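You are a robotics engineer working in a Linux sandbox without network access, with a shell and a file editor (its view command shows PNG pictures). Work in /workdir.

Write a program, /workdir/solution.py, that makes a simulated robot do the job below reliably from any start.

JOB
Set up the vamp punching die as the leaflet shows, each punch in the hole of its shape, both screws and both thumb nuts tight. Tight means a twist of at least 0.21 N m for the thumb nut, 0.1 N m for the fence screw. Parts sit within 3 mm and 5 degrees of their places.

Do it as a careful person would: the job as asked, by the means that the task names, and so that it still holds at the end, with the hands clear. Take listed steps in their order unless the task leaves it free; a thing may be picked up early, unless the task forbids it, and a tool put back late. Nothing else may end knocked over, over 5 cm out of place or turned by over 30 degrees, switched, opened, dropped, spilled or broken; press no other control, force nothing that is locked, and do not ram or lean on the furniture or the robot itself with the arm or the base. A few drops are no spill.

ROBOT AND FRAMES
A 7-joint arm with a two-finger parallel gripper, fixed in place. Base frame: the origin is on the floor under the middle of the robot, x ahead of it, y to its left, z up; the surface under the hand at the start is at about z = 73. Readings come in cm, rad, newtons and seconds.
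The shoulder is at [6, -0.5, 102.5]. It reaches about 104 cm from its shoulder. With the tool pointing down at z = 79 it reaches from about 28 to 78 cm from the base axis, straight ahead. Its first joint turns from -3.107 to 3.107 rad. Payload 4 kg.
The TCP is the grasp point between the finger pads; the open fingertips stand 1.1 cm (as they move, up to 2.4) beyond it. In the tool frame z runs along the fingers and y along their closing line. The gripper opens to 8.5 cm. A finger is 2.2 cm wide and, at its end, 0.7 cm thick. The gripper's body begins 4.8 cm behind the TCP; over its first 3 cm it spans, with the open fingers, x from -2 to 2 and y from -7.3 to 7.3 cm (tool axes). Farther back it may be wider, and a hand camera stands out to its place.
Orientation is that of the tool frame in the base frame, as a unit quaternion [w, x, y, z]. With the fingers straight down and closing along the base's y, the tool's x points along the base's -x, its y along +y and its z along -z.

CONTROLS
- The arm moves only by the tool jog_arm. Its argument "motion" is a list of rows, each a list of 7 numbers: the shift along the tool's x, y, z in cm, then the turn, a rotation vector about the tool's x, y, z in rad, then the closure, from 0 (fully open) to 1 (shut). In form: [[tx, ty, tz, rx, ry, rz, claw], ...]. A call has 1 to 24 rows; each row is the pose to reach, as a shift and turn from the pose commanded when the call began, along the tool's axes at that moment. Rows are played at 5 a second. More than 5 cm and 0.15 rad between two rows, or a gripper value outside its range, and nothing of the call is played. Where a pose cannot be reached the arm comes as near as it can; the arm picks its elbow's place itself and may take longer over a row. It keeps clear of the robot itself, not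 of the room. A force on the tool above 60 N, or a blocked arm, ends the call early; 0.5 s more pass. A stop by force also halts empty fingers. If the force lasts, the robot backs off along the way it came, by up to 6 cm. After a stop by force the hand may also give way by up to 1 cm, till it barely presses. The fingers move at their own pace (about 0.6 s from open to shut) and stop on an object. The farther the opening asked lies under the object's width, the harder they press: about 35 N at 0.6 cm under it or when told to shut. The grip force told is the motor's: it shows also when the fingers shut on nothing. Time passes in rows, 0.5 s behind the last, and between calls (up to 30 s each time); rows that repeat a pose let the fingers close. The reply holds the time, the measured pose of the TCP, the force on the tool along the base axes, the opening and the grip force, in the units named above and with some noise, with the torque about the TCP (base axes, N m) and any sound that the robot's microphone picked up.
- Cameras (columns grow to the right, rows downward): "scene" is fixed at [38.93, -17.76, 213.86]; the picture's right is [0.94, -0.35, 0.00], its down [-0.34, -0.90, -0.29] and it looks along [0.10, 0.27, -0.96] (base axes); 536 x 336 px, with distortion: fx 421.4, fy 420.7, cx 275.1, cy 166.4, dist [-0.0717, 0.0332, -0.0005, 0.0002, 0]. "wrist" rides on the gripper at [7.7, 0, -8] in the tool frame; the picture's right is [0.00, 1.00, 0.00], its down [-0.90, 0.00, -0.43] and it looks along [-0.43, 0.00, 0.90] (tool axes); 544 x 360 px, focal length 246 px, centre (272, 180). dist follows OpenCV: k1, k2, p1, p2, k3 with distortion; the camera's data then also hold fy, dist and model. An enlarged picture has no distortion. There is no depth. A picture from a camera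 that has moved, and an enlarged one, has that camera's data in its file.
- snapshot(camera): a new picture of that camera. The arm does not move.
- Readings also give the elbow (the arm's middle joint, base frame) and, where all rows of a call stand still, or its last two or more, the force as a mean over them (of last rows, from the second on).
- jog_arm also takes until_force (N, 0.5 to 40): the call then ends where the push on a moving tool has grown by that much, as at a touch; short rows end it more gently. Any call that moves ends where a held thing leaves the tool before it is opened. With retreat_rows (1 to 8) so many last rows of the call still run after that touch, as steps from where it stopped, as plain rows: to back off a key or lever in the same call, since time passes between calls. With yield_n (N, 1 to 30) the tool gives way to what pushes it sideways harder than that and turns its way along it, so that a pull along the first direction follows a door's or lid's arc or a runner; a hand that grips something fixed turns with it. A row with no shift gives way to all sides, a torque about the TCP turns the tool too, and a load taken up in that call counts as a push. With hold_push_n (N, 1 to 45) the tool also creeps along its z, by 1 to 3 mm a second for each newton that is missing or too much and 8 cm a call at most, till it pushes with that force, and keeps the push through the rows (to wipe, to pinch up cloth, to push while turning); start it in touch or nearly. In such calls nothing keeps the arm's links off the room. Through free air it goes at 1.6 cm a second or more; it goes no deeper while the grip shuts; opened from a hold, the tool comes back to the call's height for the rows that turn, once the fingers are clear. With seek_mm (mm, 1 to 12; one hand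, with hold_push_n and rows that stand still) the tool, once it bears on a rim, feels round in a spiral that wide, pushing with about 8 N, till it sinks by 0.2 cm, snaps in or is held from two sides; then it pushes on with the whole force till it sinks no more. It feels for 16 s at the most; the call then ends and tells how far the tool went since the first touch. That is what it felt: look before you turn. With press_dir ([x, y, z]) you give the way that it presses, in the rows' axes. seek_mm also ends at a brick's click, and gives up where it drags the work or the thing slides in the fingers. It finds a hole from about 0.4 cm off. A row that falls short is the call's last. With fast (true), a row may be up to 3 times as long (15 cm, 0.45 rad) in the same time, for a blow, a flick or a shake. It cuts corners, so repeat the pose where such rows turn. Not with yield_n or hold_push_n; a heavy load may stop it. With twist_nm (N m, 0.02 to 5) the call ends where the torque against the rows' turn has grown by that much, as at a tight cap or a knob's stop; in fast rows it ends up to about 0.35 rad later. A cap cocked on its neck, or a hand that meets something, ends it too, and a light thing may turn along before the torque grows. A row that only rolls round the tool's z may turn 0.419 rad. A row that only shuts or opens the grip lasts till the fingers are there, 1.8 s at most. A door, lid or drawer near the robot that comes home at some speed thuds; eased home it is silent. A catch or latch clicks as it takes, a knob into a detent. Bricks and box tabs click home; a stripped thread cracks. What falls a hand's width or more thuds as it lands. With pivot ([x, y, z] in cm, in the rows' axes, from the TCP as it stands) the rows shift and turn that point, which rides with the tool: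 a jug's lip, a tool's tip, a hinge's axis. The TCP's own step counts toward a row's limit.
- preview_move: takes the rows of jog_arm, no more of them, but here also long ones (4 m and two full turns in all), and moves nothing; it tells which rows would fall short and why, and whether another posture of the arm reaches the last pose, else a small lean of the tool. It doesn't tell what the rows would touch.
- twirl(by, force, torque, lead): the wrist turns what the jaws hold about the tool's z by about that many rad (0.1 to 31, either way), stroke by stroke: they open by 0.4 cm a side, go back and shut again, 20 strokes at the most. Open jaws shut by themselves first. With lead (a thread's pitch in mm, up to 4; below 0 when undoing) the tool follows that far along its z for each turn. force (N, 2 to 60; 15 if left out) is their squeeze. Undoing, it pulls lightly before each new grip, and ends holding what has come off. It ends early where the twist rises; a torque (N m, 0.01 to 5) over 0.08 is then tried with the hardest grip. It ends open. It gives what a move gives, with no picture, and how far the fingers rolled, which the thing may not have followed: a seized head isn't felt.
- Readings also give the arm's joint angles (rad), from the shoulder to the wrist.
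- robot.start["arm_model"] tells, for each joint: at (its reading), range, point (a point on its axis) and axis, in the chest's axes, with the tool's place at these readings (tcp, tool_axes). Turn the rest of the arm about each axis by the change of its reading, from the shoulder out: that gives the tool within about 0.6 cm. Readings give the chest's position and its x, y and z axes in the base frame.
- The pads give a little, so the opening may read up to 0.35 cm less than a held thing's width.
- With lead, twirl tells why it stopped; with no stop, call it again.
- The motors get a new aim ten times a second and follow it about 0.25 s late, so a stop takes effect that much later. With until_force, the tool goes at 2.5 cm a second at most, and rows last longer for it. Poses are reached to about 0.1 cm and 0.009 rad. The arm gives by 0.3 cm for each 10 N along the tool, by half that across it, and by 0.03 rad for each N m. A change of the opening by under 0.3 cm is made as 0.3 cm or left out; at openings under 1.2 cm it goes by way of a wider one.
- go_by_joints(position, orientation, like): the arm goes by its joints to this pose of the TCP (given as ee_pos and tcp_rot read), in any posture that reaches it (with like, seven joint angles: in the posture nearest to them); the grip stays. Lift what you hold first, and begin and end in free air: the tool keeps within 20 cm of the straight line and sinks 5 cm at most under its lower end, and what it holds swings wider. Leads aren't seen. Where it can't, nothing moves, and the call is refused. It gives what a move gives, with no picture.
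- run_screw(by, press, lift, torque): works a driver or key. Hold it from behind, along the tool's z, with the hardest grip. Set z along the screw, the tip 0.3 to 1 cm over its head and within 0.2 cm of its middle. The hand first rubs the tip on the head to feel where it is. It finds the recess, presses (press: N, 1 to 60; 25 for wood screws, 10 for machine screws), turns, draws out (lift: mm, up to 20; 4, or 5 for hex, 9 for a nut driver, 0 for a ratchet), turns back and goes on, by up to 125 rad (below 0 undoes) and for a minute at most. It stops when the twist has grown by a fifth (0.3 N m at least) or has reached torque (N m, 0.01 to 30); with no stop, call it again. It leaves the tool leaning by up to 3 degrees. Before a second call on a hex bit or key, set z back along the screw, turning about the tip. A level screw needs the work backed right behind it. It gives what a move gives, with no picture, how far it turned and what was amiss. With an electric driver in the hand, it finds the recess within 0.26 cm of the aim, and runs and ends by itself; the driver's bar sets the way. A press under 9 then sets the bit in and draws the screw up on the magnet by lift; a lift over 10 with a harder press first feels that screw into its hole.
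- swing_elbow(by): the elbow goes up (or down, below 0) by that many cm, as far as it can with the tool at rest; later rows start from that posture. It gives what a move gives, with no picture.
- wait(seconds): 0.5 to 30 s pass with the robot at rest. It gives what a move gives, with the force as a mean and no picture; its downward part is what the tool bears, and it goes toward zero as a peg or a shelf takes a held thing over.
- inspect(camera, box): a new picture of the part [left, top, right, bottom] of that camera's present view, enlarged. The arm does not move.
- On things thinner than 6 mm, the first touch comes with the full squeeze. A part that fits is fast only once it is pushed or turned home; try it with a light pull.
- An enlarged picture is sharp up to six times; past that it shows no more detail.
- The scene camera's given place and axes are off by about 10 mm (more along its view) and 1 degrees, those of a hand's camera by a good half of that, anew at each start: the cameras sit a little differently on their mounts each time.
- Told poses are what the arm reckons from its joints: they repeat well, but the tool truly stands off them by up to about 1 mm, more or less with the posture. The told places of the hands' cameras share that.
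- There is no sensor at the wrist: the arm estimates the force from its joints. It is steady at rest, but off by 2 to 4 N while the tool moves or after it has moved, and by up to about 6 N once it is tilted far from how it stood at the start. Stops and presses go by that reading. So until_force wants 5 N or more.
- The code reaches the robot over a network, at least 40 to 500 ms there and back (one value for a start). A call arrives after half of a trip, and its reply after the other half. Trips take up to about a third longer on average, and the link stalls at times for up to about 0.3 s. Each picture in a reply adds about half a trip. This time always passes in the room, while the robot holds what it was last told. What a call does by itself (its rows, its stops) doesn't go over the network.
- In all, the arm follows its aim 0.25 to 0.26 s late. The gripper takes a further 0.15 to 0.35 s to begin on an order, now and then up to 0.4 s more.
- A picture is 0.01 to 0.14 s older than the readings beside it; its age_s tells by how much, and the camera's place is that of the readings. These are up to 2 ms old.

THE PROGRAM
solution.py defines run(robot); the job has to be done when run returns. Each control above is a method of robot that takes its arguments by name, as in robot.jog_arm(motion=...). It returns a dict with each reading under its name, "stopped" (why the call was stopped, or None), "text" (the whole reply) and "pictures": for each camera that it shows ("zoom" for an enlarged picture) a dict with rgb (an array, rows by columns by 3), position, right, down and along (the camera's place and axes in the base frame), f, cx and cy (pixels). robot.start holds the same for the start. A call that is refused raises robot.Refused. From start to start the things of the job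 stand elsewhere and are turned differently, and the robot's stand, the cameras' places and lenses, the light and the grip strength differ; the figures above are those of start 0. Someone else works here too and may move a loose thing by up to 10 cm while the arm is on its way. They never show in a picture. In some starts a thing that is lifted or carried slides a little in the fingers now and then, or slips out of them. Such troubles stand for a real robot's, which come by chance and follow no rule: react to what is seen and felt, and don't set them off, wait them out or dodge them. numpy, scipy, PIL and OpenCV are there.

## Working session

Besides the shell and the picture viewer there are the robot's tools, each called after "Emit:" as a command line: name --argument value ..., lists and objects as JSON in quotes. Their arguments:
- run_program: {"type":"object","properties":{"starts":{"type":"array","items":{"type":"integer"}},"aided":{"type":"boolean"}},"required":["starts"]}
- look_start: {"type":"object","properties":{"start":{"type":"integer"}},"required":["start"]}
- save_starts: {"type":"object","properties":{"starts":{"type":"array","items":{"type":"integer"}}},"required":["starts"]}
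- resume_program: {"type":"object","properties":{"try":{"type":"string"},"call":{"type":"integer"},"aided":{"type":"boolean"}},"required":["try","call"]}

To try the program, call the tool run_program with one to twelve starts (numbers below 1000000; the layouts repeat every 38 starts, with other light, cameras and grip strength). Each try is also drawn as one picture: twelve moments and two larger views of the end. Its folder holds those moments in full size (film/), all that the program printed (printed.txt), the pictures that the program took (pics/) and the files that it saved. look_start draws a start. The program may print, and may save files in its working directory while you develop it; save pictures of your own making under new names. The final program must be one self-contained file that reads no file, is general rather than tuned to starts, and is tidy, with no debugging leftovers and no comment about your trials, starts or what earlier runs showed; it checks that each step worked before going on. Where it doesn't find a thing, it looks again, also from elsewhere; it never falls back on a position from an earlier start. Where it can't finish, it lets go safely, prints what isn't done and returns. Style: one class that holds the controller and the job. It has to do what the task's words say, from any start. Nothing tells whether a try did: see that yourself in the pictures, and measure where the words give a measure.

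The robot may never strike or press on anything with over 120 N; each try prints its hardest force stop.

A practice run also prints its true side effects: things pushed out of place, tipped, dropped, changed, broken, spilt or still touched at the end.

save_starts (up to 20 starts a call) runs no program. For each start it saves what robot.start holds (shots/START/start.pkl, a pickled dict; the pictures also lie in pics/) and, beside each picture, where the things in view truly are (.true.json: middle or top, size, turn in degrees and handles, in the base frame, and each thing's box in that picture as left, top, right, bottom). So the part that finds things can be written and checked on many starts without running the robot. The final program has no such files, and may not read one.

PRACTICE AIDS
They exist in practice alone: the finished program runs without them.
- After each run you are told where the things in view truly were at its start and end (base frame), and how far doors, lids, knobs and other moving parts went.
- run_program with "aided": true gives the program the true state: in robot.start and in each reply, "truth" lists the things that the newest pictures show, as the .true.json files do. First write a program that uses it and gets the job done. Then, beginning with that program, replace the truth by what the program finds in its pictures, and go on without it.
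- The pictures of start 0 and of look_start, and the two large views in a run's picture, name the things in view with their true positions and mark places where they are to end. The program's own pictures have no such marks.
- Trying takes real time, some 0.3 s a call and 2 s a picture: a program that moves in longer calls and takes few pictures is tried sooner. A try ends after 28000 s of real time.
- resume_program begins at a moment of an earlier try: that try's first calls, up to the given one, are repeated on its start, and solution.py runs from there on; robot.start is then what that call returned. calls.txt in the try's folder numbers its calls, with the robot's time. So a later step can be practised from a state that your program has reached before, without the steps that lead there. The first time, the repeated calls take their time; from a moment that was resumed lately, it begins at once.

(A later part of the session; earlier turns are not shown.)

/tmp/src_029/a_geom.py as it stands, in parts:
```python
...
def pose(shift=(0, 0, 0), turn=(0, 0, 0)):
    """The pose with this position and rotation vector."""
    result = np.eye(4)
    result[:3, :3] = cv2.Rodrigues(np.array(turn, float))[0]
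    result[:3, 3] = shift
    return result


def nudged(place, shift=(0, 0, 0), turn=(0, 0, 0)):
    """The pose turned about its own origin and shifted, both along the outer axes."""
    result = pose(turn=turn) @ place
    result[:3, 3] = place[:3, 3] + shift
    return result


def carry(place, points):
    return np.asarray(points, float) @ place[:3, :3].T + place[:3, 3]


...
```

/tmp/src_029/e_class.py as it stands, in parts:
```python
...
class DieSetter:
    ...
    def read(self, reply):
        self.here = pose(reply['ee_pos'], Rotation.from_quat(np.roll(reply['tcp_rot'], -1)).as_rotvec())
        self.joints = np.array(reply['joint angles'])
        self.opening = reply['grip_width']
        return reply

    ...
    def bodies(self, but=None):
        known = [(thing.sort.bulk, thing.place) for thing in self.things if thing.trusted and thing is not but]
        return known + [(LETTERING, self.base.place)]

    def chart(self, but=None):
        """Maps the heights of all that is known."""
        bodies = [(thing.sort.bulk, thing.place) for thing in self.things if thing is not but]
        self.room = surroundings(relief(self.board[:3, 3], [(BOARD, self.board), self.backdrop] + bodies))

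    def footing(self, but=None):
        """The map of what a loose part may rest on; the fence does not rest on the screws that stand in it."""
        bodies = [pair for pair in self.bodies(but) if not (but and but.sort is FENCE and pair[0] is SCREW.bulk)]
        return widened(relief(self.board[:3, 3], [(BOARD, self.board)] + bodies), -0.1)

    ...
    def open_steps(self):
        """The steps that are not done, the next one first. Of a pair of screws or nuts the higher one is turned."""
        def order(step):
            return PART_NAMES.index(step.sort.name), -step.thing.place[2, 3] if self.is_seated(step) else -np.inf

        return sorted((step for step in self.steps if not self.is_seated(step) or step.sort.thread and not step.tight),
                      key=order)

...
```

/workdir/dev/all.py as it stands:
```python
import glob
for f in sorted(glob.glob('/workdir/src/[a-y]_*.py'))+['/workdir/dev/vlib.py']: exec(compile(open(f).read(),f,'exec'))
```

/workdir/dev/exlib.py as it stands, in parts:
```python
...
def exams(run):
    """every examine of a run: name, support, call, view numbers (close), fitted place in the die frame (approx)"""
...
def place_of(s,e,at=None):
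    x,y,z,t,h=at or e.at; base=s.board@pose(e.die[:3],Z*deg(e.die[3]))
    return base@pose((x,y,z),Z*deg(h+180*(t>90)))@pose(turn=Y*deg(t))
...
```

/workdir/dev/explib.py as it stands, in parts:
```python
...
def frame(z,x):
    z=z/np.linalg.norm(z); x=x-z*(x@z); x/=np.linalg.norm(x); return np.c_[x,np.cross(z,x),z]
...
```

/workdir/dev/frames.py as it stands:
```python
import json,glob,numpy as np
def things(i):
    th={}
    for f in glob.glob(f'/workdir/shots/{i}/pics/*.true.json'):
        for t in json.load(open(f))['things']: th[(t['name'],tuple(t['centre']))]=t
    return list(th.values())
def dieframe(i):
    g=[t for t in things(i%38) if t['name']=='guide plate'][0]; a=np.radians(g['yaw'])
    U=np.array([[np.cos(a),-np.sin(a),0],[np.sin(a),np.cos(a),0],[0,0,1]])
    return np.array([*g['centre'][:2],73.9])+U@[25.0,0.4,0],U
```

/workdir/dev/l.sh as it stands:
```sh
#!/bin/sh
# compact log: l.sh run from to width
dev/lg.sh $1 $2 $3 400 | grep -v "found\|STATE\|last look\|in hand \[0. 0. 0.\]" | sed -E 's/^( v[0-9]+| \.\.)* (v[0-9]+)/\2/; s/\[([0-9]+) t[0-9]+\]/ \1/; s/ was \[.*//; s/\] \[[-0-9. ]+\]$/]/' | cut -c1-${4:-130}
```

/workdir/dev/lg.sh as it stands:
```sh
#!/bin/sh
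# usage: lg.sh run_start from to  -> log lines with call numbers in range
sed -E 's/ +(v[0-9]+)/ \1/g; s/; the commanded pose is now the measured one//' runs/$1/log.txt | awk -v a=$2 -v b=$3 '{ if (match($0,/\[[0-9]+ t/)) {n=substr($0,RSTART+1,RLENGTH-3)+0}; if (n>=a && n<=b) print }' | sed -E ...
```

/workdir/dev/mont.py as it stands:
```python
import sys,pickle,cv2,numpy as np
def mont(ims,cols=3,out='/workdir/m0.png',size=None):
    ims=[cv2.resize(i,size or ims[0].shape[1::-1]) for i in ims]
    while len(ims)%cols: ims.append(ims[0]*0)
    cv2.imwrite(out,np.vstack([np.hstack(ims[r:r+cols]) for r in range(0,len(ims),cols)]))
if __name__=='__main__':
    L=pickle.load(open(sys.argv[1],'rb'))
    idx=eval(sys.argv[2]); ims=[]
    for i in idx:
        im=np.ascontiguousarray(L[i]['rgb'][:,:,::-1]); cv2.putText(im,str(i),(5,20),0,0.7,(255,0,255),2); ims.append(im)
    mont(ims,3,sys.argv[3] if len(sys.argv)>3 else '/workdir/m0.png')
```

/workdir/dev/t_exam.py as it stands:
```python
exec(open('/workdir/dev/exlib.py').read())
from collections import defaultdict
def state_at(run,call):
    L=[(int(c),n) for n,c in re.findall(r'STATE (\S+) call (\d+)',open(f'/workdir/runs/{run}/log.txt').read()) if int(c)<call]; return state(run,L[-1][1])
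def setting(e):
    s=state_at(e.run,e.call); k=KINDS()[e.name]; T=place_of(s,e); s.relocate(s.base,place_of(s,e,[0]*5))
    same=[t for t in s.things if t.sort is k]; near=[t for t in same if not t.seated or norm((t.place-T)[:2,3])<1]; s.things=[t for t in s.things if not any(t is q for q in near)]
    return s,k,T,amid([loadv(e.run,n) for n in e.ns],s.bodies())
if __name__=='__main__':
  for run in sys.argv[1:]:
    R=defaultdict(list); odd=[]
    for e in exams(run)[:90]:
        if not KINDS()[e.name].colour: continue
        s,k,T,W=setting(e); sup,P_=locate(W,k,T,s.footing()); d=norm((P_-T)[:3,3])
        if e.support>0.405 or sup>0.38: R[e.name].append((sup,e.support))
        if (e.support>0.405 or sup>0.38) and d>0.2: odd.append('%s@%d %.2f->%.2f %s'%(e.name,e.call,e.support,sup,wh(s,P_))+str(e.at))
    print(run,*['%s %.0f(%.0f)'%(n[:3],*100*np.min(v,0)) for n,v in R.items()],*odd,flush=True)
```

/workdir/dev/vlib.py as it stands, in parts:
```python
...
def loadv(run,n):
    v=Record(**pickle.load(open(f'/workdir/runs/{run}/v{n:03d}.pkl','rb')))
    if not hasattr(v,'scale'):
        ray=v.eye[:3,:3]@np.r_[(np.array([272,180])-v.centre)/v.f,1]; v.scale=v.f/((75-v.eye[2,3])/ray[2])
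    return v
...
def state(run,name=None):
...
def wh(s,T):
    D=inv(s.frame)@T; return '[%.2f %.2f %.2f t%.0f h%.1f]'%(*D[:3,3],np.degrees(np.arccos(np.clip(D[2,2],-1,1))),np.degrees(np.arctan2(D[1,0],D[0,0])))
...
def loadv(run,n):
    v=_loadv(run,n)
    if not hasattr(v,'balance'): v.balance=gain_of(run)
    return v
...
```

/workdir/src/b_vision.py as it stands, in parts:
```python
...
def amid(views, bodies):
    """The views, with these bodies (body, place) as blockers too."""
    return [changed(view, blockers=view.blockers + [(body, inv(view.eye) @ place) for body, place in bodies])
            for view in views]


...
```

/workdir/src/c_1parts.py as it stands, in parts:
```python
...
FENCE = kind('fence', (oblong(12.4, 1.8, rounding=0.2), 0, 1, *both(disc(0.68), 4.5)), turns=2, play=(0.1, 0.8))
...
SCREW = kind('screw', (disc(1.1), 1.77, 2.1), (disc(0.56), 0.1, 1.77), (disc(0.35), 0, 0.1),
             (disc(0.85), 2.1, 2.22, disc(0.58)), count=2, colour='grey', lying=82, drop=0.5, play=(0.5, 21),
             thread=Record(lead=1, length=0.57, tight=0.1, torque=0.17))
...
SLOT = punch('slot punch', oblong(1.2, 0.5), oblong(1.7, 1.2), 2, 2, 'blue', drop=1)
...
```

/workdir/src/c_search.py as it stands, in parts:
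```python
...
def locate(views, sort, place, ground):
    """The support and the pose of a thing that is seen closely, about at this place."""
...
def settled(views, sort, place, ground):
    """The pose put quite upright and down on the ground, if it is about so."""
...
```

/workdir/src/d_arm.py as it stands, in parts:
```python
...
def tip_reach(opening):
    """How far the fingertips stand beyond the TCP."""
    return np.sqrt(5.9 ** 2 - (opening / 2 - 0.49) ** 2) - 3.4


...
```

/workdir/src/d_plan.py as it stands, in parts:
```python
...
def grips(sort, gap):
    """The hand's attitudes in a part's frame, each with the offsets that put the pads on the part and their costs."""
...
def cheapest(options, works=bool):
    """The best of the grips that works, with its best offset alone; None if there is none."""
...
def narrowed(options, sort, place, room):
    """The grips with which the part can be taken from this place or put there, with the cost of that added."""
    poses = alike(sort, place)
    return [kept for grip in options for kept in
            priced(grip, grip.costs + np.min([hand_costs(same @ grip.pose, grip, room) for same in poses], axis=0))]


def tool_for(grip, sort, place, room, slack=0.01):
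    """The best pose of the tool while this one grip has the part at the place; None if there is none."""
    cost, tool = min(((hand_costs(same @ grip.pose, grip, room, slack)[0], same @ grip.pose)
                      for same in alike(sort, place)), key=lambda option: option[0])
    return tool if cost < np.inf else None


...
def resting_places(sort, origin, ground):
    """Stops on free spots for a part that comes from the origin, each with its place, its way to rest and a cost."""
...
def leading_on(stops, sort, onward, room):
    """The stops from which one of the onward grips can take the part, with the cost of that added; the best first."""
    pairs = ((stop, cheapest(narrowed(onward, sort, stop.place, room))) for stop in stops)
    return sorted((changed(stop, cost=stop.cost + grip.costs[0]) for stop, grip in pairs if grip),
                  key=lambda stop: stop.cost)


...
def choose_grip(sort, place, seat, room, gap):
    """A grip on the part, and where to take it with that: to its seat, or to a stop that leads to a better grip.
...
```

```bash
cd /workdir && export OPENBLAS_NUM_THREADS=1 && cat > /tmp/a.py <<'E'
exec(open('/workdir/dev/all.py').read()); exec(open('/workdir/dev/vlib.py').read())
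for run in sys.argv[1:]:
  s=state(run,'s1'); f=[t for t in s.things if t.sort is FENCE][0]; f.place=s.frame@s.steps[0].seat; f.seated=True; s.steps[0].thing=f
  S_=[t for t in s.things if t.sort is SCREW][:2]; P0=[t.place for t in S_]
  for drop in (0.5,0.0):
    out=[]
    for t,p in zip(S_,P0): t.place=p
    for t,step in zip(S_,s.steps[1:3]):
        seat=nudged(s.seat(step),Z*drop)
        for k in range(4):
            s.chart(but=t); g,place=choose_grip(SCREW,t.place,seat,s.room,0.35)
            if g is None: out.append('NONE'); break
            t.place=place
            if place is seat:
                tool=tool_for(g,SCREW,seat,s.room); h=carry(inv(g.pose),SCREW.spot); out.append('%d c%.1f w%.1f %s head x%.2f in%.2f'%(k,g.costs[0],g.width,wh(s,tool)[-13:],h[0],tip_reach(g.width)-h[2])); t.place=s.seat(step); break
    print(run[9:],drop,' | '.join(out),flush=True)
E
python3 /tmp/a.py 029_start15 029_start38 029_start41 029_start51 > /tmp/o1 & python3 /tmp/a.py 029_start42 029_start47 029_start50 026_start23 > /tmp/o2; wait; cat /tmp/o1 /tmp/o2
```

```text
15 0.5 1 c1.8 w1.1 6 t158 h45.0] head x-0.43 in-0.51 | 1 c1.8 w1.1 6 t158 h67.5] head x-0.43 in-0.51
15 0.0 1 c3.3 w1.1 8 t150 h90.0] head x0.46 in-0.46 | 1 c2.4 w1.1  t158 h-90.0] head x-0.43 in-0.51
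38 0.5 1 c2.1 w1.1 4 t150 h-0.0] head x-0.34 in-0.46 | 1 c2.1 w1.1  t150 h135.0] head x-0.34 in-0.46
38 0.0 NONE | 1 c3.0 w1.1  t158 h-90.0] head x-0.56 in-0.51
41 0.5 1 c1.9 w1.1 6 t158 h45.0] head x-0.43 in-0.51 | 1 c1.9 w1.1  t158 h135.0] head x-0.43 in-0.51
41 0.0 NONE | NONE
51 0.5 1 c1.9 w1.1  t158 h112.5] head x-0.43 in-0.51 | 1 c2.0 w1.1  t150 h135.0] head x-0.34 in-0.46
51 0.0 NONE | 1 c3.4 w1.1 8 t150 h90.0] head x0.46 in-0.46
42 0.5 1 c1.9 w1.1 6 t158 h45.0] head x-0.43 in-0.51 | 1 c1.8 w1.1 6 t158 h45.0] head x-0.43 in-0.51
42 0.0 NONE | 1 c2.7 w1.1  t158 h-90.0] head x-0.56 in-0.51
47 0.5 1 c1.9 w1.1  t158 h112.5] head x-0.43 in-0.51 | 1 c1.9 w1.1 6 t158 h67.5] head x-0.43 in-0.51
47 0.0 NONE | NONE
50 0.5 0 c1.9 w1.1 4 t150 h45.0] head x0.34 in-0.46 | 1 c1.9 w1.1  t158 h135.0] head x-0.43 in-0.51
50 0.0 NONE | NONE
23 0.5 1 c1.9 w1.1 6 t158 h45.0] head x-0.43 in-0.51 | 1 c1.8 w1.1 6 t158 h67.5] head x-0.43 in-0.51
23 0.0 NONE | 1 c2.7 w1.1  t158 h-90.0] head x-0.43 in-0.51
```

```bash
cd /workdir && export OPENBLAS_NUM_THREADS=1 && dev/l.sh 029_start15 630 700 | grep -v " die " | head -20; cat > /tmp/a.py <<'E'
__name__='x'
exec(open('/workdir/dev/t_exam.py').read())
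e=[e for e in exams('029_start15') if e.call==793][0]
s=state_at(e.run,e.call); t=min((t for t in s.things if t.sort is SLOT),key=lambda t:norm(t.place[:3,3]-place_of(s,e)[:3,3]))
W=amid([loadv(e.run,n) for n in e.ns],s.bodies(t)); g=s.footing(t); sup,T=locate(W,SLOT,t.place,g); T=settled(W,SLOT,T,g); print(sup,wh(s,T),(inv(s.frame)@T)[2,:3])
step=s.open_steps()[0]; seat=nudged(s.seat(step),Z*SLOT.drop); s.chart(but=t); print(wh(s,seat))
grip,place=choose_grip(SLOT,T,seat,s.room,.35); print(wh(s,place),(inv(s.frame)@place)[2,:3])
opts=grips(SLOT,.35); onward=narrowed(opts,SLOT,seat,s.room); print(len(opts),len(onward))
for P_ in (T,place):
    L=narrowed(onward,SLOT,P_,s.room); print([(g.width,round(np.degrees(np.arccos(-g.pose[2,2]))),len(g.costs),round(g.costs.min(),2)) for g in L])
    g=cheapest(L)
    if g: print(wh(s,tool_for(g,SLOT,P_,s.room)),wh(s,tool_for(g,SLOT,seat,s.room)))
print([(st.way[0],wh(s,st.place)[:14],round(st.cost,2)) for st in leading_on(resting_places(SLOT,T,s.room.wide),SLOT,onward,s.room)[:8]])
E
python3 /tmp/a.py | sed 's/np.float64//g'
```

```text
v232 630 examine slot punch 0.5 [26.81 -6.55 0.81 t91 h85.6]
 630 plan slot punch [0.282] 1.7 0.35 [23.32 -6.94 0.60 t90 h39.3]
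 635 gripped 0.04 1.72 1.7 [ 0.03  -0.     0.042]
 639 put 0.07 0 [25.20 -9.24 2.76 t180 h-50.7]
v236 646 examine slot punch 0.59 [23.25 -6.91 0.76 t91 h39.7]
 646 plan slot punch [0.248] 1.7 0.35 [23.32 -6.94 0.60 t90 h39.3]
 652 gripped 0.01 1.69 1.7 [-0.064 -0.     0.015]
 656 put 0.03 0 [25.26 -9.32 2.73 t180 h-50.7]
v240 663 examine slot punch 0.6 [23.27 -6.91 0.78 t91 h39.6]
 663 plan slot punch [0.222] 1.7 0.35 [23.32 -6.94 0.60 t90 h39.3]
 669 gripped 0.04 1.69 1.7 [ 0.008 -0.     0.042]
 673 put 0.04 0 [25.21 -9.26 2.76 t180 h-50.7]
v244 680 examine slot punch 0.57 [23.33 -6.92 0.77 t91 h39.8]
 680 plan slot punch [0.266] 1.7 0.35 [23.32 -6.94 0.60 t90 h39.3]
 686 gripped 0.02 1.69 1.7 [0.022 0.    0.017]
 690 put 0.06 0 [25.20 -9.25 2.73 t180 h-50.7]
v248 697 examine slot punch 0.56 [23.32 -6.92 0.77 t92 h40.1]
 697 plan slot punch [0.278] 1.7 0.35 [23.32 -6.94 0.60 t90 h39.3]
0.5470727670315932 [23.36 -7.01 0.63 t90 h39.7] [-0.007  1.    -0.006]
[-3.10 0.20 3.70 t0 h-0.0]
[23.38 -6.99 0.60 t90 h39.2] [0. 1. 0.]
412 83
[((1.7), 45, 3, (3.14)), ((1.7), 45, 14, (2.29))]
[25.97 -10.13 2.66 t135 h-50.7] [-3.10 -1.86 7.75 t135 h90.0]
[((1.7), 45, 3, (3.13)), ((1.7), 45, 14, (2.28))]
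[25.94 -10.13 2.66 t135 h-50.8] [-3.10 -1.86 7.75 t135 h90.0]
[(0, '[23.38 -6.99 0', (2.3)), (180, '[25.72 -9.86 0', (2.42)), (0, '[29.48 -7.40 0', (2.44)), (-25, '[30.22 -7.09 0', (2.56)), (-155, '[32.15 -9.83 0', (2.56)), (180, '[31.62 -10.42 ', (2.56)), (155, '[25.00 -10.22 ', (2.6)), (-25, '[36.02 -14.55 ', (2.7))]
```

```bash
cd /workdir && wc -l src/*.py
```

```text
  150 src/a_geom.py
  303 src/b_vision.py
   85 src/c_1parts.py
  218 src/c_search.py
  112 src/d_arm.py
  274 src/d_plan.py
  731 src/e_class.py
    4 src/z_run.py
 1877 total
```

```bash
cd /workdir && cat src/d_plan.py
```

```text
# ---------------------------------------------------------------- choosing grips

def box_skin(x, y, z, step):
    points = np.array(list(product(*[np.linspace(*span, int(np.ptp(span) / step + 1.99)) for span in (x, y, z)])))
    return points[((points == points.min(0)) | (points == points.max(0))).any(1)]


@lru_cache
def hand_points(width, opening):
    """Points of the fingers, and of the rest of the hand, while it closes from the opening to the width."""
    tip, inner, outer = tip_reach(width), width / 2, opening / 2
    finger = np.r_[box_skin((-1.1, 1.1), (inner, outer + 0.7), (tip - 0.55, tip), 0.37),
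                   box_skin((-1.1, 1.1), (inner, outer + 1.3), (tip - 2, tip - 0.55), 0.37),
                   box_skin((-1.1, 1.1), (inner, outer + 1.3), (tip - 3.5, tip - 2.4), 0.6)]
    rest = np.r_[box_skin((-1.4, 1.4), (inner + 0.5, outer + 3.4), (tip - 5, tip - 3.5), 1.1),
                 box_skin((-2, 2), (inner + 1, min(outer + 4.3, 7.3)), (tip - 6.5, tip - 5), 1.4),
                 box_skin((-2, 2), (0, 6.3 + opening / 8.5), (-8, -4.8), 1.5),
                 box_skin((6.5, 9.7), (0, 1.4), (-11.4, -8.3), 1.6),
                 box_skin((4, 7.4), (0, 4.8), (-16.5, -13.5), 1.7), box_skin((-5.5, -3.1), (0, 2), (-12, -8), 2),
                 [(x, y, z) for x, y in disc(9.2, corners=12)[:7] for z in np.arange(-9.5, -36, -2.5)]]
    return [np.r_[half, half * (1, -1, 1)] for half in (finger, rest)]


def holds(sort):
    """Ways to pinch a part: a frame with y along the closing line, the width, the length of touch along z, a cost."""
    result = []
    for number, (outline, bottom, top, *_) in enumerate(sort.prisms[:2 if sort.body.top > 2 and sort.colour else 1]):
        asides = [0, 2, -2, 4, -4] if not sort.colour else [0, 0.3, -0.3] if sort.turns and not number else [0]
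        for angle, aside in product(circle_of(4)[:4 // (sort.turns or 4)], asides):
            frame = pose(turn=Z * angle) @ pose((aside, 0, (bottom + top) / 2))
            result.append((frame, np.ptp(outline @ frame[:2, 1]), top - bottom, number + 0.4 * abs(aside)))
    if sort.colour:
        result.append((pose(sort.body.middle, X * sort.lying), sort.body.top, 0.5, 2.2))
    return [hold for hold in result if hold[1] < 7]


def grips(sort, gap):
    """The hand's attitudes in a part's frame, each with the offsets that put the pads on the part and their costs."""
    result = []
    offsets = grid_of(0.125, 1.25, 0, 1.25)

    def within_pads(points):
        points = points + offsets[:, None] - 0.75 * Z
        return np.minimum(1.1 - abs(points[..., 0]), -points[..., 2])

    for frame, width, length, cost in holds(sort):
        points = carry(inv(frame), sort.body.points)
        wider = points[abs(points[:, 1]) > width / 2 + 0.12]
        for tilt in circle_of(48) if sort.colour else deg([0, 7.5, -7.5, 15, -15]):
            turn = pose(turn=Y * (np.pi + tilt))
            touch = within_pads(np.outer(np.linspace(-0.45, 0.45, 10) * length, turn[2, :3]))
            firm = (touch / 0.35).clip(0, 1).mean(1) * length / min(length, 1.2)
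            costs = cost + 2 * (1 - firm).clip(0) + 0.25 * abs(offsets[:, 0]) + 0.1 * abs(offsets[:, 2] + 0.4)
            costs[(firm < 0.4) | (within_pads(wider @ turn[:3, :3]) > -0.15).any(1)] = np.inf
            result += priced(Record(pose=frame @ turn @ pose(-Z * (tip_reach(width) - 0.75)), offsets=-offsets,
                                    width=width, opening=np.ptp(points[:, 1]) + 2 * gap), costs)
    return result


def priced(grip, costs):
    """A list with the grip at these costs, less the offsets that are ruled out; empty if all are."""
    keep = np.isfinite(costs)
    return [changed(grip, offsets=grip.offsets[keep], costs=costs[keep])] * bool(keep.any())


def axial(options):
    """The grips that hold a part from above and on its axis."""
    return [kept for grip in options if grip.pose[2, 2] < -0.9999
            for kept in priced(grip, np.where(grip.offsets[:, 0] == 0, grip.costs, np.inf))]


def cheapest(options, works=bool):
    """The best of the grips that works, with its best offset alone; None if there is none."""
    for grip in sorted(options, key=lambda option: option.costs.min()):
        best = grip.costs.argmin()
        grip = changed(grip, pose=grip.pose @ pose(grip.offsets[best]), offsets=np.zeros((1, 3)),
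                       costs=grip.costs[[best]])
        if works(grip):
            return grip
    return None


def alike(sort, place):
    """The poses in which the part is just where it is at this place."""
    level = 0 if sort.turns else np.arctan2(place[2, 1], place[2, 0]) * (abs(place[2, 2]) < 0.9999)
    angles = circle_of(sort.turns or 16)
    if not sort.turns and abs(place[2, 2]) < 0.5:
        angles = np.r_[angles, deg([-8, 8, 172, 188])]
    spins = [place @ pose(turn=Z * (level + angle)) for angle in angles]
    return spins + [spin @ pose(Z * sort.body.top, Y * np.pi) for spin in spins if sort.flips]


def likeness(sort, place, wanted):
    """How far (cm, rad) the part at this place is from the wanted one."""
    gap = norm(carry(place, sort.body.middle) - carry(wanted, sort.body.middle))
    angle = min(norm(turn_of(inv(wanted) @ same)) if sort.turns else angle_between(same[:3, 2], wanted[:3, 2])
                for same in alike(sort, place))
    return gap, angle


def way_home(place, seat):
    """Of the fence's holes, the one that is nearest to where it belongs: its pose now and in the seat."""
    return min(((place @ hole, same @ hole) for same in alike(FENCE, seat) for hole in (pose(X * 4.5), pose(X * -4.5))),
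               key=lambda ends: norm((ends[0] - ends[1])[:3, 3]))


def surroundings(ground):
    """The map of heights with the margins that the fingers need and like, and those for the hand."""
    return Record(ground=ground, tight=widened(ground, 0.1), roomy=widened(ground, 0.4), wide=widened(ground, 0.7),
                  near=widened(widened(ground, 1.3), 1.3))


def hand_costs(tool, grip, room, slack=0.0):
    """What it costs to bring the hand down to each of the grip's offsets from this pose; infinite where it can't."""
    tilt, roll = np.arccos(min(1, -tool[2, 2] * 0.999999)), abs(tool[2, 1])
    cost = 0.5 * tilt ** 2 + 6 * roll ** 2 if tilt < deg(64) and roll < 0.4 else np.inf
    if cost < np.inf:
        middle = tool @ pose(grip.offsets.mean(0))
        cost += strain(middle) + 0.5 * strain(nudged(middle, Z * 7))
    if cost == np.inf:
        return np.full(len(grip.offsets), np.inf)
    shifts = (grip.offsets @ tool[:3, :3].T)[:, None]

    def depth(layer, points):
        points = carry(tool, points)
        points = points[height_at(room.near, points + shifts.mean(0)) > points[:, 2] + shifts[..., 2].min() - 1]
        return sunk(layer, points + shifts) if len(points) else np.full(len(shifts), -1)

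    fingertips, rest = hand_points(grip.width, grip.opening)
    blocked = (depth(room.tight, fingertips) > slack - 0.07) | (depth(room.wide, rest) > slack - 0.4)
    return np.where(blocked, np.inf, cost + 2 * (depth(room.roomy, fingertips) + 0.22).clip(0, 0.5))


def room_below(tool, grip, room, limit):
    """How much farther down from this pose the hand can go, short of the limit."""
    return max((depth for depth in np.arange(0, limit - 0.07, 0.05)
                if hand_costs(nudged(tool, -Z * depth), grip, room, 0.12)[0] < np.inf), default=0)


def narrowed(options, sort, place, room):
    """The grips with which the part can be taken from this place or put there, with the cost of that added."""
    poses = alike(sort, place)
    return [kept for grip in options for kept in
            priced(grip, grip.costs + np.min([hand_costs(same @ grip.pose, grip, room) for same in poses], axis=0))]


def tool_for(grip, sort, place, room, slack=0.01):
    """The best pose of the tool while this one grip has the part at the place; None if there is none."""
    cost, tool = min(((hand_costs(same @ grip.pose, grip, room, slack)[0], same @ grip.pose)
                      for same in alike(sort, place)), key=lambda option: option[0])
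    return tool if cost < np.inf else None


def clearance(ground):
    """A map of how far the bare board reaches round each cell."""
    bare = np.uint8(abs(ground.heights - ground.level) < 0.05)
    return changed(ground, heights=cv2.distanceTransform(bare, cv2.DIST_L2, 5) * CELL)


def free_spots(ground):
    """Points on the bare board with room round them, in easy reach; the best first."""
    room = clearance(ground).heights[::5, ::5]
    points = np.indices(room.shape).reshape(2, -1).T * 5 * CELL + ground.corner
    room = room.ravel()
    merit = np.where(room > 2.5, room.clip(0, 7) - 0.15 * abs(norm(points - SHOULDER[:2], axis=1) - 56), -np.inf)
    result = []
    while len(result) < 6 and merit.max() > -np.inf:
        result.append(np.r_[points[merit.argmax()], ground.level])
        merit[norm(points - result[-1][:2], axis=1) < 6] = -np.inf
    return result


def resting_places(sort, origin, ground):
    """Stops on free spots for a part that comes from the origin, each with its place, its way to rest and a cost."""
    ways = []
    if sort.colour:
        ways += [(heading, sort.lying, 0.3 * sort.flips) for heading in (0, 180, -25, -155, 25, 155, 90, -90)]
    if sort is not SCREW and sort is not SLOT:
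        ways += [(heading, 0, 1.5 * (sort.body.top > 3)) for heading in (0, 90, 45, -45)[:4 if sort.turns else 1]]
    if origin[2, 2] < -0.9 and not sort.flips:
        ways.append((0, np.pi, 0.5))
    stops = []
    for (rank, spot), (heading, tilt, cost) in product(enumerate(free_spots(ground)), ways):
        place = pose(spot, Z * (bearing(spot) + deg(heading))) @ pose(turn=X * tilt) @ pose(-sort.body.middle)
        points = carry(place, sort.body.points)
        if height_at(ground, points).max() < ground.level + 0.05:
            stops.append(Record(place=nudged(place, Z * (ground.level - points[:, 2].min())), way=(heading, tilt),
                                cost=cost + 0.08 * rank + 0.01 * norm(spot - origin[:3, 3])))
    return sorted(stops, key=lambda stop: stop.cost)


def leading_on(stops, sort, onward, room):
    """The stops from which one of the onward grips can take the part, with the cost of that added; the best first."""
    pairs = ((stop, cheapest(narrowed(onward, sort, stop.place, room))) for stop in stops)
    return sorted((changed(stop, cost=stop.cost + grip.costs[0]) for stop, grip in pairs if grip),
                  key=lambda stop: stop.cost)


def leading_to(stops, sort, options, room):
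    """The grips that can put the part down at one of the stops, with the cost of the whole way on."""
    best_stops = {stop.way: stop for stop in reversed(stops)}.values()
    found = [changed(grip, costs=grip.costs + stop.cost)
             for stop in best_stops for grip in narrowed(options, sort, stop.place, room)]
    return list({grip.pose.tobytes(): grip for grip in sorted(found, key=lambda grip: -grip.costs.min())}.values())


def choose_grip(sort, place, seat, room, gap):
    """A grip on the part, and where to take it with that: to its seat, or to a stop that leads to a better grip.

    Without a seat the part only has to go to a free spot. Returns two None if it cannot be gripped.
    """
    def plans_for(choices, target, cost):
        grip = cheapest(narrowed(choices, sort, target, room),
                        lambda grip: all(tool_for(grip, sort, end, room) is not None for end in (place, target)))
        return [(cost + grip.costs[0], grip, target)] if grip else []

    options = grips(sort, gap)
    picks, onward, plans = narrowed(options, sort, place, room), options, []
    if picks and seat is not None:
        onward = narrowed(axial(options) if sort is NUT else options, sort, seat, room)
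        plans = plans_for(axial(picks) if sort is NUT else picks, seat, 0)
    if picks and not (plans and plans[0][0] < 2.5):
        stops = resting_places(sort, place, room.wide)
        for _ in range(3):
            useful = leading_on(stops, sort, onward, room)
            plans += islice((plan for stop in useful for plan in plans_for(picks, stop.place, stop.cost)), 6)
            if plans:
                break
            onward = leading_to(useful, sort, options, room)
    return min(plans, key=lambda plan: plan[0], default=(0, None, None))[1:]


def ways_out(sort, place, room):
    """Shifts over the board that give the fingers room beside a part that is hemmed in; the best first."""
    points, space, solid = carry(place, sort.body.points), clearance(room.ground), widened(room.ground, -0.2)
    touches = np.array(list(product((-0.7, 0, 0.7), (-1, 1), [0])))
    pinches = np.array([carry(place @ frame, touches * (1, width / 2 + 0.6, 0))
                        for frame, width, *_ in holds(sort) if abs((place @ frame)[2, 1]) < 0.4 or not sort.turns])
    options = []
    for shift in grid_of(0.5, 4, 4, 0):
        swept = points + np.outer(np.linspace(0, 1, 8), shift)[:, None]
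        if norm(shift) > 0.9 and sunk(solid, swept).max() < max(0.15, sunk(solid, points) + 0.01):
            free, apart = height_at(space, pinches + shift).min(1).max(), height_at(space, points + shift).min()
            options.append((min(free, 2) + 0.5 * min(apart, 1) - 0.15 * norm(shift), shift))
    return [shift for _, shift in sorted(options, key=lambda option: -option[0])[:12]]


def choose_drag(sort, place, room):
    """The pose of the shut fingers on a part that is hemmed in, and the shift that draws it clear; or two None.

    A round part that lies would roll out from under the fingers, so they set on behind its top.
    """
    upright = abs(place[2, 2]) > 0.7
    if upright and sort.body.top > 2:
        return None, None
    top = np.r_[carry(place, sort.spot)[:2], carry(place, sort.body.corners[0])[:, 2].max()]
    behind = 0 if upright or sort.turns else 0.3 * np.ptp(sort.outline[:, 0])
    tips, aside, pinches = hand_points(0, 0)[0], grid_of(0.2, 0.6, 0.6, 0), grips(sort, 0.25)
    for shift in ways_out(sort, place, room):
        options, aim = [], top - behind * (unit(shift) + 0.5 * Z)
        for yaw, lean in product(circle_of(24), deg([0, 12, 25, 38])):
            tool = pose(turn=outward(top, -90) * lean) @ hand(yaw)
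            turned = carry(tool, tips)
            tool[:3, 3] = aim - turned[turned[:, 2] < turned[:, 2].min() + 0.05].mean(0)
            fist = Record(width=0, opening=0, offsets=aside @ tool[:3, :3])
            costs = sum(hand_costs(nudged(tool, share * shift), fist, room) for share in (0, 0.5, 1))
            costs = costs + (3 + 20 * behind) * norm(aside, axis=1) + 4 * lean
            options.append((-costs.min(), nudged(tool, aside[costs.argmin()])))
        merit, tool = best_of(options)
        if merit > -np.inf and narrowed(pinches, sort, nudged(place, shift), room):
            return tool, shift
    return None, None
```

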